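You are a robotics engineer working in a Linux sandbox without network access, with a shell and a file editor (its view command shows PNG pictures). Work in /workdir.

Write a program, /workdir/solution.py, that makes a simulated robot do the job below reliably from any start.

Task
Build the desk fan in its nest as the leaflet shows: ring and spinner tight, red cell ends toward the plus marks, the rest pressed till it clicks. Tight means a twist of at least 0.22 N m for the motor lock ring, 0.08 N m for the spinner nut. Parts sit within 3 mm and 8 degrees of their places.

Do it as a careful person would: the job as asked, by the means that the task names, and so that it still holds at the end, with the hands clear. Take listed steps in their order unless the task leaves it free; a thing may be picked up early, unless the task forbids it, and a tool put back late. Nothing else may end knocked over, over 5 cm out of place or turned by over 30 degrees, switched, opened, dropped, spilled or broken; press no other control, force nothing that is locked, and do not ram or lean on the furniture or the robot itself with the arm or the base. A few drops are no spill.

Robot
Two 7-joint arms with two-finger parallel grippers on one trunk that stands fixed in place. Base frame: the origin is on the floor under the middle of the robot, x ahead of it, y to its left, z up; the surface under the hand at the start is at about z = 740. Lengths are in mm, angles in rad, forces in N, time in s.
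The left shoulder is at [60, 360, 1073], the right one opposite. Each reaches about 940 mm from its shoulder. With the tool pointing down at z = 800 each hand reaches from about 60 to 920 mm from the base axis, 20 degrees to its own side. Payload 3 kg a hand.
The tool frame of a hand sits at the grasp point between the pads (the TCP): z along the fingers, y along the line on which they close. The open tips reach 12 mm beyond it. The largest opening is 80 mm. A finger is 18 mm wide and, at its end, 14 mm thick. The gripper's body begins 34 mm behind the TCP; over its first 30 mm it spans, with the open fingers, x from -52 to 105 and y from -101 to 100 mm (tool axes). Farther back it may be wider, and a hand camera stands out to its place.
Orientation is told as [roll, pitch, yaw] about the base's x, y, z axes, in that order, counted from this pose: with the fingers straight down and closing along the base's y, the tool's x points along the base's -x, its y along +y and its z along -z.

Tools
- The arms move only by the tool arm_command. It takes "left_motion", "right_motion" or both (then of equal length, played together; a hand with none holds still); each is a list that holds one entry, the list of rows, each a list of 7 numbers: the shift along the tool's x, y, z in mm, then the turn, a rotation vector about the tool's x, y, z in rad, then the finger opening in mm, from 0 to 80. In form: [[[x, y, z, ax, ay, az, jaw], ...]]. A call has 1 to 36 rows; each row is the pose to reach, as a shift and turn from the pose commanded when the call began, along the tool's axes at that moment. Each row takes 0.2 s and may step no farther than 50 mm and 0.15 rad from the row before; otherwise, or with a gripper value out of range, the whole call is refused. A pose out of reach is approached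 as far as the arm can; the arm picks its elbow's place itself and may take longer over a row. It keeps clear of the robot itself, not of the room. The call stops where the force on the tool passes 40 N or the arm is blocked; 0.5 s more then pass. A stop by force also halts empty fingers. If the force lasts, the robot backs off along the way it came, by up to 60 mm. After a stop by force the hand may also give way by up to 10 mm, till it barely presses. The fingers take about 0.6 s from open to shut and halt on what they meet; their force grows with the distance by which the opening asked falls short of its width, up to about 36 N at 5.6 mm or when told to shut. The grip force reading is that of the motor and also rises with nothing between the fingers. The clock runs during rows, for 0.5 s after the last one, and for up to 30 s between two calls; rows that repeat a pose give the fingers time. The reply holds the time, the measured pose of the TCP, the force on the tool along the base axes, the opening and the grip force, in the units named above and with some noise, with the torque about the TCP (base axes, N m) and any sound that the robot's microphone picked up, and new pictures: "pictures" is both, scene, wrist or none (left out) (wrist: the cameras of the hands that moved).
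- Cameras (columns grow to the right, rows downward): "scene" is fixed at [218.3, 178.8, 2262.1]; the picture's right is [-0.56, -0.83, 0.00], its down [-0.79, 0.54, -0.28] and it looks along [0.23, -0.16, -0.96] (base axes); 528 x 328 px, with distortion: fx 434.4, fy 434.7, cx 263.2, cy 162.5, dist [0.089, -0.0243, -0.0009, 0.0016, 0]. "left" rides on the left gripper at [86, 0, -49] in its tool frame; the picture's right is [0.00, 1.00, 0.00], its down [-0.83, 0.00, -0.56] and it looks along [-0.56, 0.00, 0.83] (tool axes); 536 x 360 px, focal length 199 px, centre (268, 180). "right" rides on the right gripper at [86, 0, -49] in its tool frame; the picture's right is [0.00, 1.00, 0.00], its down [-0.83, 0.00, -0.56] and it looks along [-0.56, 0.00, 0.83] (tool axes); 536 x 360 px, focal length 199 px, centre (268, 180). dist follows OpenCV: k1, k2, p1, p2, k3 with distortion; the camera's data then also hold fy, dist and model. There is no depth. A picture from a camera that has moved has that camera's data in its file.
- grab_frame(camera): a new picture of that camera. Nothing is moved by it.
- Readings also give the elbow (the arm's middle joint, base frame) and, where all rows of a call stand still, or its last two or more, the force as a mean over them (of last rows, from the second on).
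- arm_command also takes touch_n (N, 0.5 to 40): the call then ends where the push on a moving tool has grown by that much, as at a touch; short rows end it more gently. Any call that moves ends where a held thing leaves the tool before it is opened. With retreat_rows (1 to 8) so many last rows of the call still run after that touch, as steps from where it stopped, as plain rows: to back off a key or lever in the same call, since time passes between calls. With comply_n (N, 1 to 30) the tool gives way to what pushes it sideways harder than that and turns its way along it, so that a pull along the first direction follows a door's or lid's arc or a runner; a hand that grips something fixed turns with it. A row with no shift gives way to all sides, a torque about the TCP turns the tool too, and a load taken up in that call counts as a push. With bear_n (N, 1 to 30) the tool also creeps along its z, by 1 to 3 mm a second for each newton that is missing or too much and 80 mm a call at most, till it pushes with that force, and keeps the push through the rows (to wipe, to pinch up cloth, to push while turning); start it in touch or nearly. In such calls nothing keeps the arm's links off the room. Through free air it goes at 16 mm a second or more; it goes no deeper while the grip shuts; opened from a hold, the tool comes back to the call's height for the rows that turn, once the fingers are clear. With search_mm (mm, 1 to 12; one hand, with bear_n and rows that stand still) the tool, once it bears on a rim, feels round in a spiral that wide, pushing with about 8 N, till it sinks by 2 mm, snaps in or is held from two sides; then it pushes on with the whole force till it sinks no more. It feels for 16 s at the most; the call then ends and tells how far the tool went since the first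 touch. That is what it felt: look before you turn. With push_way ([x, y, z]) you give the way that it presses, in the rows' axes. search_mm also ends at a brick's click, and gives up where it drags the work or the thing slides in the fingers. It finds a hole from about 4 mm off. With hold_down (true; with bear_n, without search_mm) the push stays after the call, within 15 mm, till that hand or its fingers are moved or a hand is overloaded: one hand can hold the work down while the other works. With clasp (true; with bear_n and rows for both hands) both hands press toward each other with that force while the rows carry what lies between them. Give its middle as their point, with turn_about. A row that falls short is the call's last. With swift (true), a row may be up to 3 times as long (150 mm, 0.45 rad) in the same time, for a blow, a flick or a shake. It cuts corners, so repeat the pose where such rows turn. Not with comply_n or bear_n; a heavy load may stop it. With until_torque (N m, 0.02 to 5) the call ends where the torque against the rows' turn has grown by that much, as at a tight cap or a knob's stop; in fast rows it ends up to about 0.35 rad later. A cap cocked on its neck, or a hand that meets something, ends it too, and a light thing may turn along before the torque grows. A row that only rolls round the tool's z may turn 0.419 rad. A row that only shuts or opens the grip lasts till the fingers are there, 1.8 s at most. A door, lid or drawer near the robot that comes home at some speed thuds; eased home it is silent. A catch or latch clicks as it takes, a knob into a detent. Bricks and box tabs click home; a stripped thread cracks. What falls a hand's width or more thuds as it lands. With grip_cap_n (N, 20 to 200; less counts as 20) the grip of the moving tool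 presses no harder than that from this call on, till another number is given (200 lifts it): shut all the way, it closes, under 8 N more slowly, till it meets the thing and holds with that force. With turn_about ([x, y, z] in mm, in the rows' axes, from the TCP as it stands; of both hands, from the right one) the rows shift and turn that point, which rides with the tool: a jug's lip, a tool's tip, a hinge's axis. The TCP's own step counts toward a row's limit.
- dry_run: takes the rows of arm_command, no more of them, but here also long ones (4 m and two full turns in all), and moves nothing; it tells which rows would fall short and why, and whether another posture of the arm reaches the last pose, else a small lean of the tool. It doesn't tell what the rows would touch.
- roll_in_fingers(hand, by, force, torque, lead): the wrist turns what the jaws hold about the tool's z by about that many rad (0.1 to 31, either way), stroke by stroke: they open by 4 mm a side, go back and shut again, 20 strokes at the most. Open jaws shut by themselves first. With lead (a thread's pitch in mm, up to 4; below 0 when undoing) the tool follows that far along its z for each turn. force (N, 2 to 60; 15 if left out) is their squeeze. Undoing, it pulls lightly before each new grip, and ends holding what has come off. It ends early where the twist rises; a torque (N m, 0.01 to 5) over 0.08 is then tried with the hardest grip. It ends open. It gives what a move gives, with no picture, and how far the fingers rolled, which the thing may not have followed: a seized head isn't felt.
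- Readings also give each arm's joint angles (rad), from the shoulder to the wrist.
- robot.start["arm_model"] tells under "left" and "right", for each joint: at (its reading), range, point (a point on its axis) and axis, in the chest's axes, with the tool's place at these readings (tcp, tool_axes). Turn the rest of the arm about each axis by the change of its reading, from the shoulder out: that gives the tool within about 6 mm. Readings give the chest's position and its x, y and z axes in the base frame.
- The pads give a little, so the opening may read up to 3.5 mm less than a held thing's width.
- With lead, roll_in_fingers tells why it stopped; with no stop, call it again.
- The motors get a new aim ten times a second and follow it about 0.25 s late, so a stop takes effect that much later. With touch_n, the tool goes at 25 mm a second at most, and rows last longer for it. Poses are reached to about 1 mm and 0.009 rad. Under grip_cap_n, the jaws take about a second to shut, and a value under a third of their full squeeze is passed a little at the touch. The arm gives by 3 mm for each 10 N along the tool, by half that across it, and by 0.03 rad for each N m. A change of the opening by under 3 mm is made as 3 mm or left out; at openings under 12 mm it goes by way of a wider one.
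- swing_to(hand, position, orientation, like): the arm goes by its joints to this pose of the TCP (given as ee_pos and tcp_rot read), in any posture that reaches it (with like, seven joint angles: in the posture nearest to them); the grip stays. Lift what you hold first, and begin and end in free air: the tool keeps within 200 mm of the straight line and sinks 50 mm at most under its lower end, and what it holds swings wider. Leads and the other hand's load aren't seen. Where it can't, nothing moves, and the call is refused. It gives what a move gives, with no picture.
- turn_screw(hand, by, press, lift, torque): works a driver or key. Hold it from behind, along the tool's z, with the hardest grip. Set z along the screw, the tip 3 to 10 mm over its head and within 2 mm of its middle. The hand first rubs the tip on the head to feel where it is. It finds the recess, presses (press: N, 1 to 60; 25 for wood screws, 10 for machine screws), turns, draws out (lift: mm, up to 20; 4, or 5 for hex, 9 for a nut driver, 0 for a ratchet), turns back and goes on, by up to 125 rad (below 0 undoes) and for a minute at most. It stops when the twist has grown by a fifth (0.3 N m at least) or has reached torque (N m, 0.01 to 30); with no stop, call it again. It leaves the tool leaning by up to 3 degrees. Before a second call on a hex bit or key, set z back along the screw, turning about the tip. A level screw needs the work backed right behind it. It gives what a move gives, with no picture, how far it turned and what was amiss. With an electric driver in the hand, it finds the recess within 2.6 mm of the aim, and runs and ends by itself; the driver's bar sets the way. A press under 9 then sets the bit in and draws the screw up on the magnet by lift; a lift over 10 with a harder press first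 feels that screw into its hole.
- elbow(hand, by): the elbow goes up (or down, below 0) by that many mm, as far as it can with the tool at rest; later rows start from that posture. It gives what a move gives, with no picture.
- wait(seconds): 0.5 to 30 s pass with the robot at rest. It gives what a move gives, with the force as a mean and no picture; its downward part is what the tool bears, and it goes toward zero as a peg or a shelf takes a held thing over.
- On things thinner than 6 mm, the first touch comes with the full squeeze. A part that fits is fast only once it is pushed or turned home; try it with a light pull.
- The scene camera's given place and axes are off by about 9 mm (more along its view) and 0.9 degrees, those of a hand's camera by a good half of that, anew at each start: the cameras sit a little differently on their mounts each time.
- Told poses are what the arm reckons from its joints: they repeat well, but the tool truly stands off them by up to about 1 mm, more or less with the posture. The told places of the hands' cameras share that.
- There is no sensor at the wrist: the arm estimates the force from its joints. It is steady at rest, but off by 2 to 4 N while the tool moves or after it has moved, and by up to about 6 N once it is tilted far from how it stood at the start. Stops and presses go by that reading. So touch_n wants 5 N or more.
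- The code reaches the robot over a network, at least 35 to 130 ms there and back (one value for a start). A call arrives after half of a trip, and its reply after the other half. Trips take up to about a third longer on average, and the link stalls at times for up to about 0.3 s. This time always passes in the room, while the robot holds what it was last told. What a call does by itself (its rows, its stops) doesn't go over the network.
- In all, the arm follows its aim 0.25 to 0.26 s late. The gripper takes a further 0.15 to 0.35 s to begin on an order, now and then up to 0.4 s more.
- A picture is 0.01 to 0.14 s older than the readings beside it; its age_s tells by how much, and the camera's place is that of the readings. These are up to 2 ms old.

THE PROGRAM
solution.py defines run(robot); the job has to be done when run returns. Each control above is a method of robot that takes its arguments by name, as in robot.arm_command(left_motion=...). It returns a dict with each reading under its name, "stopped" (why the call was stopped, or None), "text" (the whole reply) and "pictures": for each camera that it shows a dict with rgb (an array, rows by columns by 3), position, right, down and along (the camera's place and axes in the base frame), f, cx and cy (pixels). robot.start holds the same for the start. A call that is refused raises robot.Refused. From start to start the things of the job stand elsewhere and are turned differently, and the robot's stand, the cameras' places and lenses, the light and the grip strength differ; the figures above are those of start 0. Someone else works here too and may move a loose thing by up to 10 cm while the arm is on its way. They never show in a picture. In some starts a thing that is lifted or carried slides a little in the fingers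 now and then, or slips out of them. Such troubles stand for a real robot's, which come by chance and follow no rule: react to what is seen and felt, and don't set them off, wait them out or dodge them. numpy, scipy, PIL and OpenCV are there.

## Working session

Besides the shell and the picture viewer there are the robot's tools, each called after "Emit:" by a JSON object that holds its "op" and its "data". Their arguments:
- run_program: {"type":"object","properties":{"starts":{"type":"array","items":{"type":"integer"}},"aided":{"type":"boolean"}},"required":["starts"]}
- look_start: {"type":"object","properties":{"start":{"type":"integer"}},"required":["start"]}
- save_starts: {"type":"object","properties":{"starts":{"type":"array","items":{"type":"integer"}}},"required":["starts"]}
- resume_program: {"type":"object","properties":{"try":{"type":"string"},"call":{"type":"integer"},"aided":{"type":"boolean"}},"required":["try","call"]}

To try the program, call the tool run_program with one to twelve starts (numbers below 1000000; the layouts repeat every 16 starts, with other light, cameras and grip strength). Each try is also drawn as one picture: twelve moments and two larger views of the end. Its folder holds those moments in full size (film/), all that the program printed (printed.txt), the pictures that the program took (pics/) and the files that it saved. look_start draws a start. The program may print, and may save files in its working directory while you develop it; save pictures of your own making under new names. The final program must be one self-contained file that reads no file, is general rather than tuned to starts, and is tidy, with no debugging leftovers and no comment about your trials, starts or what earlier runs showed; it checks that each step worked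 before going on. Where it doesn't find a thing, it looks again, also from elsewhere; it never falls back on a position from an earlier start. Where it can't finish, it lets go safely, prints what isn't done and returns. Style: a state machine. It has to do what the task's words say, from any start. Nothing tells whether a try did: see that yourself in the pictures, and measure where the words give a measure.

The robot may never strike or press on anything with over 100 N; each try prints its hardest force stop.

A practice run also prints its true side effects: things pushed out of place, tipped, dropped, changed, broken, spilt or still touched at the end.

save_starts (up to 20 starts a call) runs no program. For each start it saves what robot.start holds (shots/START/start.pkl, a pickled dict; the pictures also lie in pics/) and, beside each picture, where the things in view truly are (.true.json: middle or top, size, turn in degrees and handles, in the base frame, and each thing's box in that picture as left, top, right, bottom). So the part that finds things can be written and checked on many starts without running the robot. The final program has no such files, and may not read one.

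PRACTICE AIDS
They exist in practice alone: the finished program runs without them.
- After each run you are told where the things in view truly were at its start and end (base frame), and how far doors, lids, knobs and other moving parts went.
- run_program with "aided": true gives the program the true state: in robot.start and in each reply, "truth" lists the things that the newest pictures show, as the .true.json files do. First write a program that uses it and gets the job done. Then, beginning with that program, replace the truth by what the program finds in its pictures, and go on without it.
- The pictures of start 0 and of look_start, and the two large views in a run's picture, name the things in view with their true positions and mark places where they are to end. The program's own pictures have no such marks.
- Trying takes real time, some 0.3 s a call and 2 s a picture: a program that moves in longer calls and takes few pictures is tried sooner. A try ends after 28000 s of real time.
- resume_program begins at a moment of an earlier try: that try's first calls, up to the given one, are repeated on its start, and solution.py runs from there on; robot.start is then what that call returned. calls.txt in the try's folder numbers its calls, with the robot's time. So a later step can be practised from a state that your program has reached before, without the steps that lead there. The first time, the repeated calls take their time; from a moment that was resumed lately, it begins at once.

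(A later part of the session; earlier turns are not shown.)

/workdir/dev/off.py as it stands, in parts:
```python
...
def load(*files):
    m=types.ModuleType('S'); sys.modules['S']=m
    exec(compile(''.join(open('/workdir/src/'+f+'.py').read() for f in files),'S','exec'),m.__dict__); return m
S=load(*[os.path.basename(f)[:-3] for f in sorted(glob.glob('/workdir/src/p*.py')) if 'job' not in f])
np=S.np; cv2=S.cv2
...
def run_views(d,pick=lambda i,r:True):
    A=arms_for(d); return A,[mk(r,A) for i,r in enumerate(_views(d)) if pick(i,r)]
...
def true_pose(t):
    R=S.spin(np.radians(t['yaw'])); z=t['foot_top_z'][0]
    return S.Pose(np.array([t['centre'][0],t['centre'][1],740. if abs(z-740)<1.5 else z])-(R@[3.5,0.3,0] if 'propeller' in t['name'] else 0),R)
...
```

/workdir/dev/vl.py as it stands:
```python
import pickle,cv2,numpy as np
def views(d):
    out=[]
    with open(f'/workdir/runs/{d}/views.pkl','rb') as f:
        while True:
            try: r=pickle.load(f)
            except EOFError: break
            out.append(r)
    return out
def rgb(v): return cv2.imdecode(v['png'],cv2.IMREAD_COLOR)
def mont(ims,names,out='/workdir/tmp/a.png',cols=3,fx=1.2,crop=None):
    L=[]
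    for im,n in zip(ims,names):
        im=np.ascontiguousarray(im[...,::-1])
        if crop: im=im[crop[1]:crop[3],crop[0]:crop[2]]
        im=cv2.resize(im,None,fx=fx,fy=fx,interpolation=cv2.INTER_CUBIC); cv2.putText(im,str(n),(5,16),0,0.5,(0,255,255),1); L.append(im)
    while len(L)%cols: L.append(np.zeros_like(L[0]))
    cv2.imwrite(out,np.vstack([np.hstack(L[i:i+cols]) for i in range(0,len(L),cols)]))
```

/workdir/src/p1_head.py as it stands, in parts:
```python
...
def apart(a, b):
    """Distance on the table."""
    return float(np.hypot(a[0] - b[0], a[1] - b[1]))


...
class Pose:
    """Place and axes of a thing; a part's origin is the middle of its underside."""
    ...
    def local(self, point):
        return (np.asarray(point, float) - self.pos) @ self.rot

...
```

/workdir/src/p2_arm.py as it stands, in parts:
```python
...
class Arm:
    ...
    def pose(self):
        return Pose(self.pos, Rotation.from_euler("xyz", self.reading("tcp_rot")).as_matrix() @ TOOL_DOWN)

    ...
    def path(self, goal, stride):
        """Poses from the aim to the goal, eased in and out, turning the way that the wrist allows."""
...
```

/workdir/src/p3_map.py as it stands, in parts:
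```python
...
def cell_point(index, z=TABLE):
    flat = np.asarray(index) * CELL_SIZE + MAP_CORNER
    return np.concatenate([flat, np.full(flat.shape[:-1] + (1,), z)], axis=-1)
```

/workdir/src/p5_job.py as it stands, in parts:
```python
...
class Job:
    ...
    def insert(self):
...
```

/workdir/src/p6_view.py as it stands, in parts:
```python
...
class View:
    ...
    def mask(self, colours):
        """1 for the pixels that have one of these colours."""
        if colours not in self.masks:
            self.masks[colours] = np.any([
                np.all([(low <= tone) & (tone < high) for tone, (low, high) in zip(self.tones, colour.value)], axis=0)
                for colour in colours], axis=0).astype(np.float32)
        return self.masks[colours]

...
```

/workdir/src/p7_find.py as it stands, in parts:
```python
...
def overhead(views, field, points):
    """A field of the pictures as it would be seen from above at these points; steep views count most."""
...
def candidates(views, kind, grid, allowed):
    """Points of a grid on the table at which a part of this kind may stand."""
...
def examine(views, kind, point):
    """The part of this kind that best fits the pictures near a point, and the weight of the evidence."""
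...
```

View /workdir/start0/pics/000_scene.png

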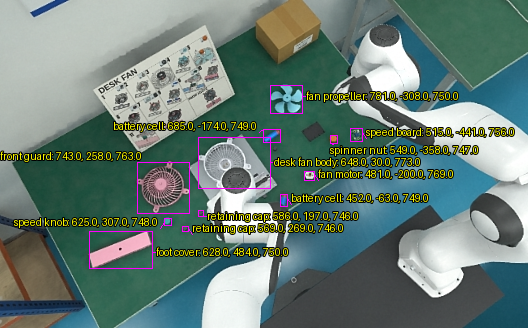

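```bash
cd /workdir && cat > tmp/t_sv.py <<'EOF'
import sys; sys.path.insert(0,'dev')
from off import *
d=sys.argv[1]
A,V=run_views(d,lambda i,r:i<8)
mont([v.rgb.astype(np.uint8) for v in V],[f'{v.arm.side} {np.round(v.tool.pos)}' for v in V],'tmp/a.png',cols=3,fx=1.2)
for t in {(t['name'],tuple(t['centre'])):t for v in V for t in v.truth}.values(): print(t)
EOF
python3 tmp/t_sv.py 012_start11 | cut -c1-260
```

```text
{'name': 'fan motor', 'centre': [693.0, -275.0, 769.0], 'size': [28.0, 34.0, 58.0], 'yaw': -31.0, 'tilt': 0, 'foot_top_z': [740.0, 798.0]}
{'name': 'fan propeller', 'centre': [862.0, -260.0, 750.0], 'size': [118.0, 122.0, 21.0], 'yaw': 117.0, 'tilt': 0, 'foot_top_z': [740.0, 761.0]}
{'name': 'front guard', 'centre': [663.0, 295.0, 763.0], 'size': [148.0, 148.0, 46.0], 'yaw': -84.0, 'tilt': 0, 'foot_top_z': [740.0, 786.0]}
{'name': 'speed board', 'centre': [705.0, -140.0, 756.0], 'size': [42.0, 32.0, 32.0], 'yaw': -93.0, 'tilt': 0, 'foot_top_z': [740.0, 772.0]}
{'name': 'motor lock ring', 'centre': [541.0, -203.0, 750.0], 'size': [53.0, 53.0, 20.0], 'yaw': 149.0, 'tilt': 0, 'foot_top_z': [740.0, 760.0]}
{'name': 'spinner nut', 'centre': [463.0, -85.0, 747.0], 'size': [26.0, 26.0, 14.0], 'yaw': 142.0, 'tilt': 0, 'foot_top_z': [740.0, 754.0]}
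{'name': 'centre cap', 'centre': [683.0, 488.0, 745.0], 'size': [30.0, 30.0, 10.0], 'yaw': -108.0, 'tilt': 0, 'foot_top_z': [740.0, 749.0]}
{'name': 'retaining cap', 'centre': [445.0, -31.0, 746.0], 'size': [16.0, 16.0, 13.0], 'yaw': 16.0, 'tilt': 0, 'foot_top_z': [740.0, 753.0]}
{'name': 'retaining cap', 'centre': [517.0, 193.0, 746.0], 'size': [16.0, 16.0, 13.0], 'yaw': -125.0, 'tilt': 0, 'foot_top_z': [740.0, 753.0]}
{'name': 'retaining cap', 'centre': [467.0, 225.0, 746.0], 'size': [16.0, 16.0, 13.0], 'yaw': 17.0, 'tilt': 0, 'foot_top_z': [740.0, 753.0]}
{'name': 'retaining cap', 'centre': [817.0, 80.0, 746.0], 'size': [16.0, 16.0, 13.0], 'yaw': -135.0, 'tilt': 0, 'foot_top_z': [740.0, 753.0]}
{'name': 'battery cell', 'centre': [619.0, -206.0, 749.0], 'size': [65.0, 18.0, 18.0], 'yaw': 105.0, 'tilt': 0, 'foot_top_z': [740.0, 758.0]}
{'name': 'battery cell', 'centre': [509.0, -301.0, 749.0], 'size': [65.0, 18.0, 18.0], 'yaw': 56.0, 'tilt': 0, 'foot_top_z': [740.0, 758.0]}
{'name': 'foot cover', 'centre': [531.0, 366.0, 750.0], 'size': [200.0, 48.0, 20.0], 'yaw': -90.0, 'tilt': 0, 'foot_top_z': [740.0, 760.0]}
{'name': 'speed knob', 'centre': [450.0, 86.0, 748.0], 'size': [24.0, 24.0, 15.0], 'yaw': -135.0, 'tilt': 0, 'foot_top_z': [740.0, 755.0]}
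{'name': 'desk fan cell holder', 'centre': [615.0, -315.0, 745.0], 'size': [72.0, 52.0, 10.0], 'yaw': -90.0, 'tilt': 0, 'foot_top_z': [740.0, 750.0]}
{'name': 'desk fan body', 'centre': [648.0, 30.0, 773.0], 'size': [200.0, 222.0, 53.0], 'yaw': -90.0, 'tilt': 0, 'foot_top_z': [746.0, 799.0]}
```

View /workdir/tmp/a.png

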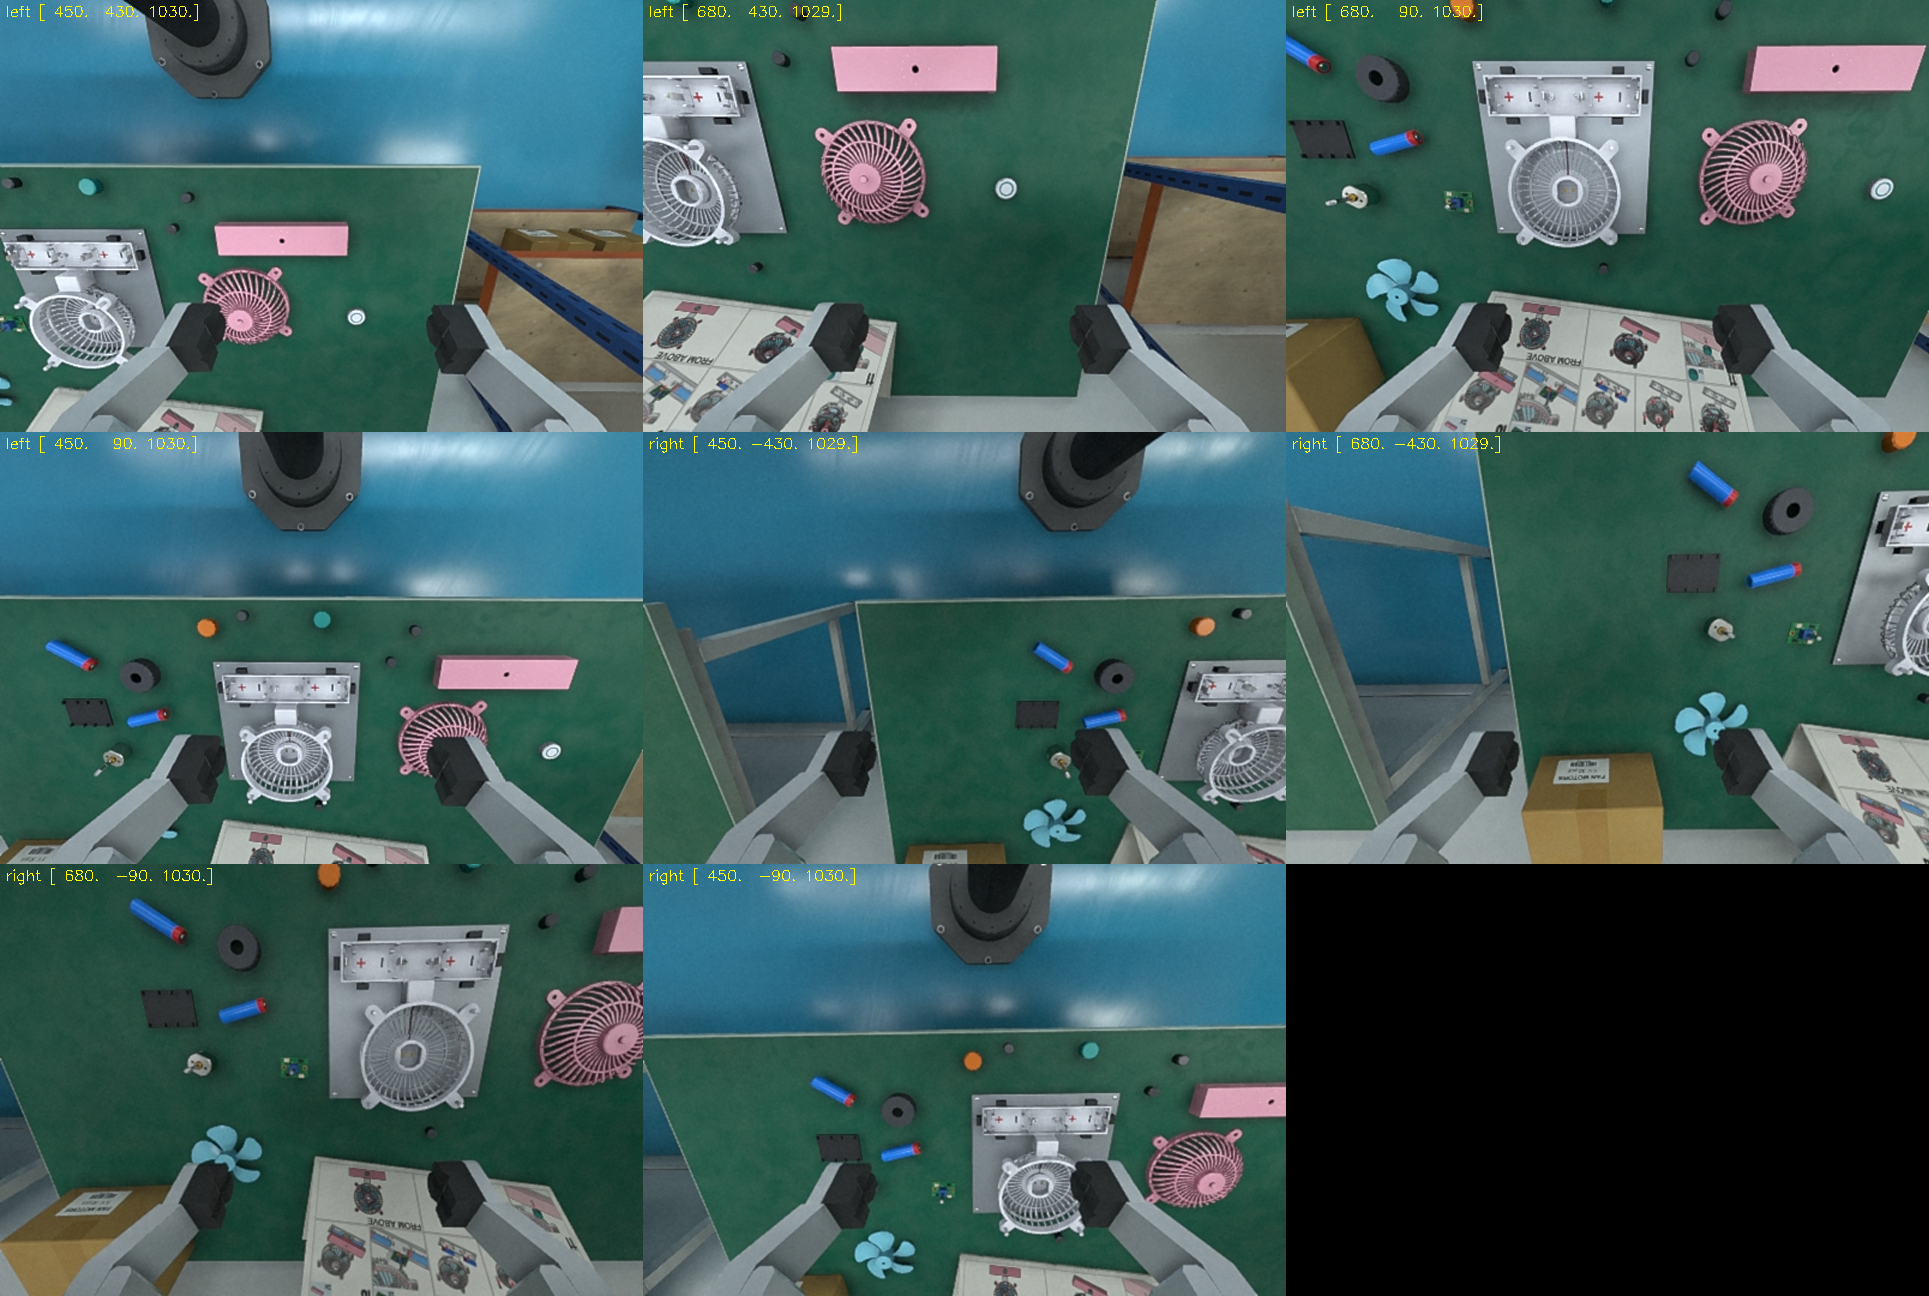

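```bash
cd /workdir && cat > tmp/t_cand.py <<'EOF'
import sys; sys.path.insert(0,'dev')
from off import *
from scipy import ndimage
for d in sys.argv[1:]:
    A,V=run_views(d,lambda i,r:i<8); t0=time.time()
    cal=pickle.load(open(f'runs/{d}/cal.pkl','rb')); fan=S.Pose(*cal['fanleft'])
    grid=S.cell_point(np.moveaxis(np.indices(S.MAP_SHAPE),0,-1))
    green=S.overhead(V,lambda v:v.mask((S.GREEN,)),grid)
    cv2.imwrite('tmp/b.png',(green*255).astype(np.uint8))
    lab,n=ndimage.label(ndimage.binary_opening(green>0.5,iterations=2)); free=lab==np.argmax(np.bincount(lab.ravel())[1:])+1
    table=np.zeros(S.MAP_SHAPE,np.uint8); cv2.fillConvexPoly(table,cv2.boxPoints(cv2.minAreaRect(np.argwhere(free)[:,::-1].astype(np.int32))).astype(np.int32),1)
    l=fan.local(grid); nest=(l[...,0]>-165)&(l[...,0]<70)&(abs(l[...,1])<115)
    allowed=(table>0)&~nest
    T=list({(t['name'],tuple(t['centre'])):t for v in V for t in v.truth}.values())
    print(d,time.time()-t0)
    for k in S.KINDS:
        t0=time.time(); C=S.candidates(V,k,grid,allowed); t1=time.time(); out=[]
        for c in C:
            part,sc=S.examine(V,k,c)
            t=min(T,key=lambda t:S.apart(t['centre'],part.pose.pos)); e=S.apart(true_pose(t).pos,part.pose.pos)
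            if np.nanmean(np.r_[sc,0][:len(sc)])>0.35 or (t['name']==k.name and e<10 and not k.fallen): out.append(f"{'*' if t['name']==k.name else t['name'][-6:]}:{e:.0f}{np.round(sc,2).tolist()}")
        print(f' {k.name}/{k.fallen} n={len(C)} {t1-t0:.1f}+{time.time()-t1:.1f}s',*out)
EOF
python3 -W ignore tmp/t_cand.py 012_start11 013_start4
```

```text
012_start11 0.2738819122314453
 fan motor/0 n=10 0.2+0.3s *:1[0.9100000262260437, 0.9100000262260437]
 motor lock ring/0 n=10 0.3+0.2s *:2[0.94, 1.0, nan]
 fan propeller/0 n=3 0.2+0.0s *:19[0.550000011920929, 0.949999988079071, 0.33000001311302185] *:19[0.5199999809265137, 0.7099999785423279, 0.699999988079071] *:21[0.6200000047683716, 0.8500000238418579, 0.7799999713897705]
 spinner nut/0 n=10 0.2+0.1s *:1[0.92, nan] peller:298[0.41, nan] peller:133[0.4, nan] peller:180[0.45, nan]
 front guard/0 n=4 0.2+0.4s *:1[0.8299999833106995, 0.6700000166893005, 0.6800000071525574, 0.7099999785423279, 0.7300000190734863, 0.8999999761581421, 0.9100000262260437, 0.9900000095367432, 0.9700000286102295]
 retaining cap/0 n=10 0.2+0.1s *:2[0.7, nan] *:2[0.53, nan] *:1[0.57, nan] *:2[0.51, nan] *:125[0.46, nan] *:265[0.53, nan] re cap:5[0.45, nan] peller:291[0.4, nan]
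 centre cap/0 n=10 0.2+0.2s *:1[0.99, 0.0, nan] peller:283[0.38, 0.5, nan]
 battery cell/0 n=10 0.4+0.6s *:2[0.7900000214576721, 0.6499999761581421] *:1[0.8799999952316284, 0.7300000190734863] ng cap:142[0.38999998569488525, 0.7300000190734863] ng cap:216[0.5600000023841858, 0.699999988079071] ng cap:128[0.5799999833106995, 0.4000000059604645]  cover:71[0.49000000953674316, 0.49000000953674316]  cover:72[0.49000000953674316, 0.4699999988079071]
 speed board/0 n=10 0.2+0.4s *:1[0.8299999833106995, 0.7400000095367432, 0.6700000166893005]
 foot cover/0 n=10 0.3+0.4s *:1[0.9900000095367432, 1.0]
 speed knob/0 n=2 0.2+0.0s *:0[0.86, nan]
 fan motor/1 n=10 0.2+0.7s
 fan motor/1 n=10 0.1+0.7s
 motor lock ring/1 n=10 0.4+0.5s ng cap:152[0.26, nan, 0.55] ng cap:157[0.24, nan, 0.53] *:11[0.3400000035762787, 0.8100000023841858, 0.1899999976158142]
 motor lock ring/2 n=10 0.1+0.2s *:2[0.93, nan, 0.0] ng cap:174[0.57, nan, 0.8] ng cap:173[0.19, nan, 0.65] peller:307[0.19, nan, 0.68]
 spinner nut/1 n=10 0.3+0.4s peller:296[0.67, nan] peller:195[0.4099999964237213, 0.44999998807907104]
 spinner nut/2 n=10 0.2+0.1s *:1[0.949999988079071, 0.029999999329447746] peller:252[0.11999999731779099, 0.8199999928474426] peller:224[0.12999999523162842, 0.6899999976158142]
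 retaining cap/1 n=10 0.1+0.4s *:1[0.6899999976158142, 0.949999988079071] *:2[0.5699999928474426, 0.9399999976158142] *:1[0.6200000047683716, 1.0] *:1[0.5699999928474426, 1.0] re cap:342[0.53, nan] *:123[0.5, 0.5299999713897705] *:265[0.41999998688697815, 0.5] peller:293[0.41999998688697815, 0.8500000238418579] peller:217[0.05000000074505806, 0.8999999761581421]
 retaining cap/2 n=10 0.2+0.2s *:131[0.18000000715255737, 0.550000011920929] *:122[0.20999999344348907, 0.5299999713897705] holder:32[0.44999998807907104, 0.25999999046325684] re cap:10[0.46000000834465027, 0.25]
 centre cap/1 n=10 0.4+0.4s *:8[0.6, nan, 0.23] k ring:18[0.55, nan, nan] ng cap:199[0.32, nan, 0.56]  motor:8[0.550000011920929, 0.10999999940395355, 0.5799999833106995] ng cap:267[0.56, 0.49, nan]
 centre cap/2 n=10 0.1+0.2s *:1[1.0, nan, 0.0] peller:285[0.42, nan, 0.75]
 speed knob/1 n=2 0.1+0.1s *:1[0.9300000071525574, 0.0] ng cap:282[0.05000000074505806, 0.7099999785423279]
 speed knob/2 n=2 0.2+0.0s *:0[0.9200000166893005, 0.10999999940395355]
013_start4 0.28807854652404785
 fan motor/0 n=10 0.2+0.3s *:1[0.9200000166893005, 0.9599999785423279]  cover:224[0.7300000190734863, 0.0]
 motor lock ring/0 n=10 0.2+0.2s *:1[0.94, 1.0, nan]
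 fan propeller/0 n=4 0.2+0.0s *:20[0.49000000953674316, 0.6200000047683716, 0.699999988079071] *:19[0.5099999904632568, 0.7400000095367432, 0.7400000095367432] *:19[0.5299999713897705, 0.7599999904632568, 0.5199999809265137] *:18[0.49000000953674316, 0.5899999737739563, 0.8500000238418579]
 spinner nut/0 n=10 0.2+0.1s *:1[0.92, nan] carton:109[0.41, nan] carton:108[0.44, nan]
 front guard/0 n=4 0.2+0.4s *:1[0.8399999737739563, 0.6499999761581421, 0.7099999785423279, 0.7400000095367432, 0.7200000286102295, 1.0, 1.0, 1.0, 1.0] *:1[0.8399999737739563, 0.6600000262260437, 0.7099999785423279, 0.75, 0.7200000286102295, 1.0, 1.0, 1.0, 1.0]
 retaining cap/0 n=10 0.2+0.1s *:1[0.66, nan] *:2[0.7, nan] *:2[0.64, nan] *:1[0.56, nan] eaflet:195[0.55, nan] re cap:7[0.46, nan]
 centre cap/0 n=10 0.1+0.2s *:1[1.0, 0.02, nan] ng cap:179[0.46, 0.32, nan]
 battery cell/0 n=10 0.4+0.5s *:1[0.8399999737739563, 0.4699999988079071] *:0[0.8399999737739563, 0.6100000143051147] eaflet:203[0.5099999904632568, 0.6399999856948853] eaflet:173[0.6200000047683716, 0.5199999809265137] *:95[0.6100000143051147, 0.5099999904632568]  cover:94[0.33000001311302185, 0.46000000834465027]  cover:69[0.46000000834465027, 0.5199999809265137]  cover:71[0.4000000059604645, 0.47999998927116394]
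 speed board/0 n=10 0.1+0.5s *:1[0.949999988079071, 0.25, 0.28999999165534973]
 foot cover/0 n=10 0.4+0.4s *:1[1.0, 1.0]  guard:44[0.10999999940395355, 0.6299999952316284]
 speed knob/0 n=2 0.1+0.0s *:1[0.86, nan]
 fan motor/1 n=10 0.2+0.8s
 fan motor/1 n=10 0.1+0.8s
 motor lock ring/1 n=10 0.4+0.4s eaflet:311[0.02, nan, 0.82] eaflet:191[0.48, nan, 0.64] eaflet:193[0.39, 0.47, nan] eaflet:228[0.49, nan, 0.66] *:5[0.2, 1.0, nan]
 motor lock ring/2 n=10 0.1+0.2s *:1[0.94, nan, 0.0] eaflet:206[0.41, nan, 0.79] eaflet:204[0.39, nan, 0.75]
 spinner nut/1 n=10 0.3+0.4s *:6[0.7699999809265137, 0.05000000074505806]
 spinner nut/2 n=10 0.2+0.2s *:2[0.9300000071525574, 0.019999999552965164]
 retaining cap/1 n=10 0.1+0.3s *:2[0.7300000190734863, 0.8999999761581421] *:1[0.6399999856948853, 0.8899999856948853] *:1[0.7699999809265137, 0.8999999761581421] *:2[0.550000011920929, 0.9599999785423279] y cell:182[0.2800000011920929, 0.4699999988079071] eaflet:194[0.6100000143051147, 0.46000000834465027] k ring:222[0.27000001072883606, 0.4399999976158142] y cell:181[0.3499999940395355, 0.4399999976158142] re cap:6[0.44999998807907104, 0.6399999856948853] re cap:6[0.3499999940395355, 0.550000011920929]
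 retaining cap/2 n=10 0.1+0.2s *:1[0.6899999976158142, 0.019999999552965164] eaflet:190[0.5699999928474426, 0.5199999809265137] y cell:86[0.25999999046325684, 0.5699999928474426] re cap:8[0.49000000953674316, 0.2800000011920929]
 centre cap/1 n=10 0.3+0.4s eaflet:186[0.44, nan, 0.52]
 centre cap/2 n=10 0.1+0.2s *:1[1.0, nan, 0.01] carton:81[0.46, nan, 0.25]
 speed knob/1 n=2 0.2+0.1s *:2[0.8799999952316284, 0.0]
 speed knob/2 n=2 0.2+0.0s *:1[0.8799999952316284, 0.07000000029802322]
```

```bash
cd /workdir && cat > tmp/t_lay.py <<'EOF'
import sys; sys.path.insert(0,'dev')
from vl import views
import glob,os,json,numpy as np
seen={}
for f in sorted(glob.glob('runs/*/views.pkl')):
    d=f.split('/')[1]; s=int(d.split('start')[1])
    T={}
    for v in views(d)[:8]:
        for t in v['truth']: T[(t['name'],tuple(t['centre']))]=t
    for g in glob.glob(f'shots/{s}/pics/*.true.json')+glob.glob(f'shots/{s}/*.true.json'):
        j=json.load(open(g)); j=j if isinstance(j,list) else j.get('things',[])
        for t in j:
            if 'carton' in t['name'] or 'leaflet' in t['name']: T[(t['name'],tuple(t['centre']))]=t
    seen[s]=list(T.values())
for s in sorted(seen):
    T=seen[s]
    print(s,*[f"{t['name'][-7:]} {t['centre'][:2]} {t['size'] if s<2 else ''} {t['yaw']}" for t in T if any(k in t['name'] for k in('carton','leaflet','body'))],'| maxx',max((t['centre'][0],t['name'][-6:],t['centre'][1]) for t in T if not any(k in t['name'] for k in('carton','leaflet','body'))),'minx',min(t['centre'][0] for t in T),'y',min(t['centre'][1] for t in T if 'carton' not in t['name']),max(t['centre'][1] for t in T))
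print(set(t['name'] for T in seen.values() for t in T))
EOF
python3 tmp/t_lay.py
```

```text
0 an body [648.0, 30.0] [200.0, 222.0, 53.0] -90.0 | maxx (781.0, 'peller', -308.0) minx 452.0 y -441.0 484.0
1 an body [598.0, 130.0] [200.0, 222.0, 53.0] -90.0  carton [950.0, -360.0] [200.0, 150.0, 110.0] -88.0 | maxx (811.0, 'k ring', -125.0) minx 409.0 y -275.0 615.0
2 leaflet [932.0, 154.0]  -87.0 an body [598.0, 80.0]  -90.0  carton [950.0, -410.0]  -88.0 | maxx (759.0, ' board', -305.0) minx 418.0 y -394.0 519.0
3 an body [698.0, -20.0]  -90.0 | maxx (892.0, ' board', -356.0) minx 505.0 y -416.0 446.0
4 leaflet [902.0, 1.0]  -85.0 an body [548.0, -20.0]  -90.0  carton [900.0, -510.0]  -88.0 | maxx (778.0, ' board', -325.0) minx 350.0 y -464.0 411.0
5 an body [698.0, 80.0]  -90.0 | maxx (836.0, ' guard', 306.0) minx 507.0 y -396.0 542.0
6 an body [498.0, 130.0]  -90.0 leaflet [862.0, 110.0]  -94.0  carton [850.0, -360.0]  -88.0 | maxx (659.0, 'ng cap', 303.0) minx 311.0 y -359.0 527.0
7 an body [648.0, 180.0]  -90.0 | maxx (867.0, 'k ring', -184.0) minx 462.0 y -227.0 593.0
8 an body [598.0, 130.0]  -90.0 leaflet [940.0, 213.0]  -94.0  carton [950.0, -360.0]  -88.0 | maxx (754.0, 'y cell', -313.0) minx 406.0 y -353.0 497.0
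9 an body [498.0, 130.0]  -90.0 leaflet [863.0, 17.0]  -91.0  carton [850.0, -360.0]  -88.0 | maxx (655.0, 'y cell', 13.0) minx 301.0 y -312.0 494.0
10 an body [598.0, 30.0]  -90.0 | maxx (787.0, 'y cell', -350.0) minx 382.0 y -350.0 495.0
11 an body [648.0, 30.0]  -90.0 | maxx (862.0, 'peller', -260.0) minx 445.0 y -315.0 488.0
12 an body [548.0, 180.0]  -90.0 leaflet [854.0, 108.0]  -93.0  carton [900.0, -310.0]  -88.0 | maxx (646.0, ' guard', 389.0) minx 360.0 y -290.0 615.0
13 an body [698.0, 80.0]  -90.0 | maxx (864.0, ' board', -186.0) minx 521.0 y -360.0 501.0
14 an body [648.0, 30.0]  -90.0 | maxx (847.0, 'peller', -213.0) minx 453.0 y -381.0 451.0
15 an body [648.0, 30.0]  -90.0 | maxx (846.0, ' board', -180.0) minx 461.0 y -403.0 454.0
{'fan motor', 'fan propeller', 'desk fan leaflet', 'desk fan body', 'fan motor carton', 'front guard', 'foot cover', 'desk fan cell holder', 'centre cap', 'battery cell', 'retaining cap', 'speed board', 'motor lock ring', 'speed knob', 'spinner nut'}
```

```bash
cd /workdir && for d in 012_start0 012_start8; do grep -E "^[0-9]+ (insert|screw|press)" runs/$d/trace.txt | sed -E 's/ r=\[[^]]*\]//; s/ q3=[-0-9.]+//; s/Tz=[-0-9.]+ //' | cut -c1-210 | grep -E "bear_n|touch_n|screw" | awk 'NR<=62'; echo; break; done; for d in runs/012_* runs/011_*; do grep -E "^[0-9]+ insert:(motor_lock|spinner)" $d/trace.txt | grep bear_n | grep -oE "insert:[a-z_]+|H=[-0-9.]+" | tr '\n' ' '; echo; done
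```

```text
65 insert:fan_motor r t=128.9 n=9 {'touch_n': 7} p=[685.2, 29.9, 778.2] F=[-1.1, 1.5, 0.0] w=27.2 H=-0.2 
66 insert:fan_motor r t=130.7 n=6 {'bear_n': 8} p=[685.4, 30.0, 778.1] F=[-4.1, -0.3, 7.2] w=27.2 H=-0.3 
67 insert:fan_motor r t=132.9 n=8 {'bear_n': 12} p=[685.5, 30.0, 778.0] F=[-6.6, -1.8, 12.5] w=27.2 H=-0.4 
85 insert:motor_lock_ring l t=165.3 n=10 {'bear_n': 6} p=[684.9, 29.6, 778.4] F=[-2.9, 1.2, 5.7] w=52.1 H=4.4 
86 screw:motor_lock_ring l t=206.1 n=0 {'by': 9.42477796076938, 'force': 30, 'torque': 0.3, 'lead': 2} p=[685.1, 30.0, 776.4] F=[-0.6, -0.4, 0.2] w=66.1 fingers rolled: 9.425 | strokes: 5
87 screw:motor_lock_ring l t=207.0 n=1  p=[685.1, 29.9, 776.4] F=[-0.5, -0.7, 0.2] w=66.1 
88 screw:motor_lock_ring l t=249.1 n=0 {'by': 9.42477796076938, 'force': 30, 'torque': 0.3, 'lead': 2} p=[685.4, 30.5, 774.5] F=[-1.6, 1.8, 1.5] w=65.9 fingers rolled: 9.425 | strokes: 5
89 screw:motor_lock_ring l t=249.9 n=1  p=[685.5, 30.5, 774.5] F=[-1.6, 1.7, 1.7] w=65.9 
90 screw:motor_lock_ring l t=262.6 n=0 {'by': 9.42477796076938, 'force': 30, 'torque': 0.3, 'lead': 2} p=[684.7, 29.7, 774.7] F=[-1.1, 0.3, 1.2] w=65.9 fingers rolled: 0.192 | strokes: 2 | stopped: the twist at
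91 screw:motor_lock_ring l t=263.7 n=2  p=[685.4, 30.4, 775.0] F=[-1.4, 0.3, 1.8] w=65.9 
92 screw:motor_lock_ring l t=276.2 n=0 {'by': 9.42477796076938, 'force': 30, 'torque': 0.3, 'lead': 2} p=[685.2, 29.7, 774.9] F=[-1.5, -0.3, 2.1] w=65.9 fingers rolled: 0.017 | strokes: 2 | stopped: the twist a
93 screw:motor_lock_ring l t=277.8 n=5  p=[684.7, 30.1, 804.7] F=[-1.7, 0.1, -0.1] w=65.9 
112 insert:fan_propeller r t=311.5 n=15 {'touch_n': 7} p=[685.4, 30.1, 805.4] F=[0.2, 0.4, 0.4] w=31.2 H=0.6 
113 insert:fan_propeller r t=313.3 n=6 {'bear_n': 8} p=[685.7, 30.3, 805.4] F=[-1.4, 0.0, 7.9] w=31.2 H=0.6 
114 insert:fan_propeller r t=315.5 n=8 {'bear_n': 15} p=[685.8, 30.4, 805.4] F=[-4.3, -2.0, 14.9] w=31.2 H=0.6 
131 insert:spinner_nut r t=344.1 n=10 {'bear_n': 5} p=[684.9, 30.9, 820.3] F=[-0.2, 0.1, 3.8] w=24.7 H=5.6 
132 screw:spinner_nut r t=384.7 n=0 {'by': 9.42477796076938, 'force': 20, 'torque': 0.12, 'lead': 1} p=[684.7, 29.9, 818.5] F=[-0.8, 3.2, 0.9] w=39.1 fingers rolled: 9.425 | strokes: 5
133 screw:spinner_nut r t=385.5 n=1  p=[684.8, 30.6, 818.7] F=[0.6, 2.5, 0.6] w=39.1 
134 screw:spinner_nut r t=426.2 n=0 {'by': 9.42477796076938, 'force': 20, 'torque': 0.12, 'lead': 1} p=[684.0, 30.1, 817.5] F=[-0.5, 0.2, -1.6] w=39.1 fingers rolled: 9.425 | strokes: 5
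135 screw:spinner_nut r t=427.0 n=1  p=[685.3, 30.6, 817.3] F=[-0.8, 0.4, -0.8] w=39.1 
136 screw:spinner_nut r t=468.5 n=0 {'by': 9.42477796076938, 'force': 20, 'torque': 0.12, 'lead': 1} p=[684.2, 29.3, 816.5] F=[0.1, -0.2, -1.5] w=39.1 fingers rolled: 9.425 | strokes: 5
137 screw:spinner_nut r t=469.3 n=1  p=[685.0, 30.2, 816.7] F=[-1.0, -0.7, -1.3] w=39.1 
138 screw:spinner_nut r t=517.6 n=0 {'by': 9.42477796076938, 'force': 20, 'torque': 0.12, 'lead': 1} p=[684.8, 29.2, 814.9] F=[-1.1, 2.6, -1.7] w=39.1 fingers rolled: 9.093 | strokes: 6 | stopped: the twist at 
139 screw:spinner_nut r t=518.4 n=1  p=[685.1, 30.3, 815.2] F=[-0.4, 1.1, 0.3] w=39.1 
140 screw:spinner_nut r t=531.1 n=0 {'by': 9.42477796076938, 'force': 20, 'torque': 0.12, 'lead': 1} p=[684.9, 30.2, 815.0] F=[-1.4, 0.8, -0.5] w=39.1 fingers rolled: 0.035 | strokes: 2 | stopped: the twist at 
141 screw:spinner_nut r t=532.8 n=5  p=[685.3, 30.4, 845.1] F=[0.2, 0.7, -1.2] w=39.1 
160 insert:front_guard l t=566.6 n=9 {'touch_n': 7} p=[685.6, 29.9, 831.5] F=[-0.7, 0.3, 0.7] w=40.5 H=0.6 
161 insert:front_guard l t=568.4 n=6 {'bear_n': 8} p=[685.7, 29.3, 831.0] F=[-0.7, 0.4, 6.7] w=40.5 H=0.1 
162 insert:front_guard l t=570.6 n=8 {'bear_n': 15} p=[686.4, 29.0, 830.8] F=[-3.2, 2.9, 14.8] w=40.5 H=-0.1 
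179 insert:retaining_cap l t=597.2 n=7 {'touch_n': 7} p=[746.2, 91.4, 805.5] F=[-0.9, 0.3, 0.9] w=15.0 H=0.0 
180 insert:retaining_cap l t=599.1 n=6 {'bear_n': 8} p=[747.2, 91.2, 805.0] F=[-1.6, 0.8, 7.7] w=15.0 H=-0.5 
181 insert:retaining_cap l t=601.3 n=8 {'bear_n': 12} p=[747.9, 91.9, 803.5] F=[-2.9, 1.9, 12.5] w=15.0 H=-2.0 heard: snap
202 insert:retaining_cap r t=640.1 n=7 {'touch_n': 7} p=[746.8, -31.2, 811.4] F=[-1.6, 0.3, 0.6] w=15.0 H=5.9 stopped in row 7 (right hand): the force on the tool changed by as much as was asked; the commanded 
203 insert:retaining_cap r t=641.9 n=6 {'bear_n': 8} p=[746.9, -31.4, 810.4] F=[-8.0, -1.4, 7.6] w=15.0 H=4.9 
204 insert:retaining_cap r t=644.1 n=8 {'bear_n': 12} p=[746.1, -31.5, 803.3] F=[-10.3, -4.6, 12.1] w=15.0 H=-2.2 heard: snap
222 insert:retaining_cap l t=676.9 n=7 {'touch_n': 7} p=[621.4, 94.9, 806.1] F=[-0.9, -0.4, 1.4] w=15.0 H=0.4 
223 insert:retaining_cap l t=678.7 n=6 {'bear_n': 8} p=[621.5, 94.4, 805.2] F=[-1.1, 0.8, 9.7] w=15.0 H=-0.5 
224 insert:retaining_cap l t=680.9 n=8 {'bear_n': 12} p=[621.4, 94.6, 804.3] F=[-4.7, 3.0, 13.0] w=15.0 H=-1.4 heard: snap
241 insert:retaining_cap l t=708.1 n=7 {'touch_n': 7} p=[624.4, -31.3, 806.4] F=[-1.0, 1.0, 2.1] w=14.8 H=0.7 
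242 insert:retaining_cap l t=709.9 n=6 {'bear_n': 8} p=[624.6, -31.5, 806.2] F=[-0.9, 0.7, 7.0] w=14.8 H=0.5 
243 insert:retaining_cap l t=712.1 n=8 {'bear_n': 12} p=[624.6, -31.1, 805.6] F=[-2.1, 2.2, 11.3] w=14.8 H=-0.1 heard: snap
260 insert:centre_cap l t=737.8 n=5 {'touch_n': 7} p=[685.3, 29.6, 842.8] F=[-0.6, 0.3, 2.9] w=28.9 H=1.2 
261 insert:centre_cap l t=739.6 n=6 {'bear_n': 8} p=[685.4, 29.4, 842.7] F=[-0.3, -0.1, 6.8] w=28.9 H=1.1 
262 insert:centre_cap l t=741.8 n=8 {'bear_n': 14} p=[685.5, 29.2, 841.9] F=[-2.2, 1.9, 14.0] w=28.9 H=0.3 heard: snap
282 insert:battery_cell l t=772.9 n=6 {'touch_n': 7} p=[559.5, -29.6, 776.0] F=[-1.7, -0.4, 2.1] w=16.7 H=7.2 
283 insert:battery_cell l t=774.7 n=6 {'bear_n': 6} p=[560.3, -29.2, 774.0] F=[-1.7, 0.6, 5.0] w=16.7 H=5.2 
290 press:battery_cell l t=787.2 n=10 {'bear_n': 8} p=[561.8, -28.9, 784.3] F=[0.3, -0.6, 6.7] w=0.0 
291 press:battery_cell l t=789.4 n=8 {'bear_n': 22} p=[562.7, -29.1, 780.3] F=[-2.4, 3.2, 21.5] w=0.0 heard: snap
334 insert:battery_cell r t=873.5 n=6 {'touch_n': 7} p=[559.7, 88.7, 775.9] F=[-1.0, 0.7, -2.2] w=16.7 H=7.4 
335 insert:battery_cell r t=875.4 n=6 {'bear_n': 6} p=[559.6, 88.6, 771.3] F=[-3.1, 0.1, 4.7] w=16.7 H=2.8 
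342 press:battery_cell r t=888.9 n=10 {'bear_n': 8} p=[562.5, 87.8, 779.9] F=[0.2, -0.7, 6.0] w=0.0 heard: snap
343 press:battery_cell r t=891.1 n=8 {'bear_n': 22} p=[562.7, 88.0, 779.6] F=[-4.4, -5.9, 21.8] w=0.0 
359 insert:speed_board r t=917.4 n=6 {'touch_n': 7} p=[560.8, 28.9, 780.1] F=[-2.0, 0.8, -0.2] w=5.1 H=-0.1 
360 insert:speed_board r t=919.2 n=6 {'bear_n': 8} p=[561.2, 29.2, 779.7] F=[-3.7, -2.0, 9.0] w=5.1 H=-0.5 
361 insert:speed_board r t=921.4 n=8 {'bear_n': 12} p=[561.5, 29.0, 779.6] F=[-4.3, -2.9, 11.4] w=5.1 H=-0.6 
366 press:speed_board r t=930.1 n=10 {'bear_n': 8} p=[560.9, 28.9, 798.6] F=[-1.1, 0.1, 8.7] w=0.0 
367 press:speed_board r t=932.4 n=8 {'bear_n': 30} p=[562.6, 29.2, 798.4] F=[-2.0, -5.4, 29.2] w=0.0 
384 insert:foot_cover l t=963.4 n=9 {'touch_n': 7} p=[561.0, -37.7, 782.8] F=[-0.7, -1.4, 4.4] w=47.3 H=1.8 
385 insert:foot_cover l t=965.2 n=6 {'bear_n': 8} p=[561.3, -37.8, 782.6] F=[-1.5, -0.5, 7.6] w=47.3 H=1.5 
392 press:foot_cover l t=977.9 n=10 {'bear_n': 8} p=[562.2, 51.8, 789.5] F=[-0.9, 1.2, 8.0] w=0.0 
393 press:foot_cover l t=980.1 n=8 {'bear_n': 30} p=[562.0, 51.3, 788.3] F=[-9.5, 7.4, 30.9] w=0.0 heard: snap
409 insert:speed_knob l t=1004.6 n=7 {'touch_n': 7} p=[561.6, 29.6, 793.8] F=[-1.5, 0.3, 2.4] w=23.2 H=0.7 

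insert:motor_lock_ring H=4.4 insert:spinner_nut H=5.6 
insert:motor_lock_ring H=4.0 insert:spinner_nut H=6.0 
insert:motor_lock_ring H=4.2 insert:spinner_nut H=6.1 
insert:motor_lock_ring H=4.8 insert:spinner_nut H=5.6 
insert:motor_lock_ring H=4.1 
insert:motor_lock_ring H=4.2 insert:spinner_nut H=5.5 
insert:motor_lock_ring H=3.8 
insert:motor_lock_ring H=4.1 insert:spinner_nut H=5.6 
```

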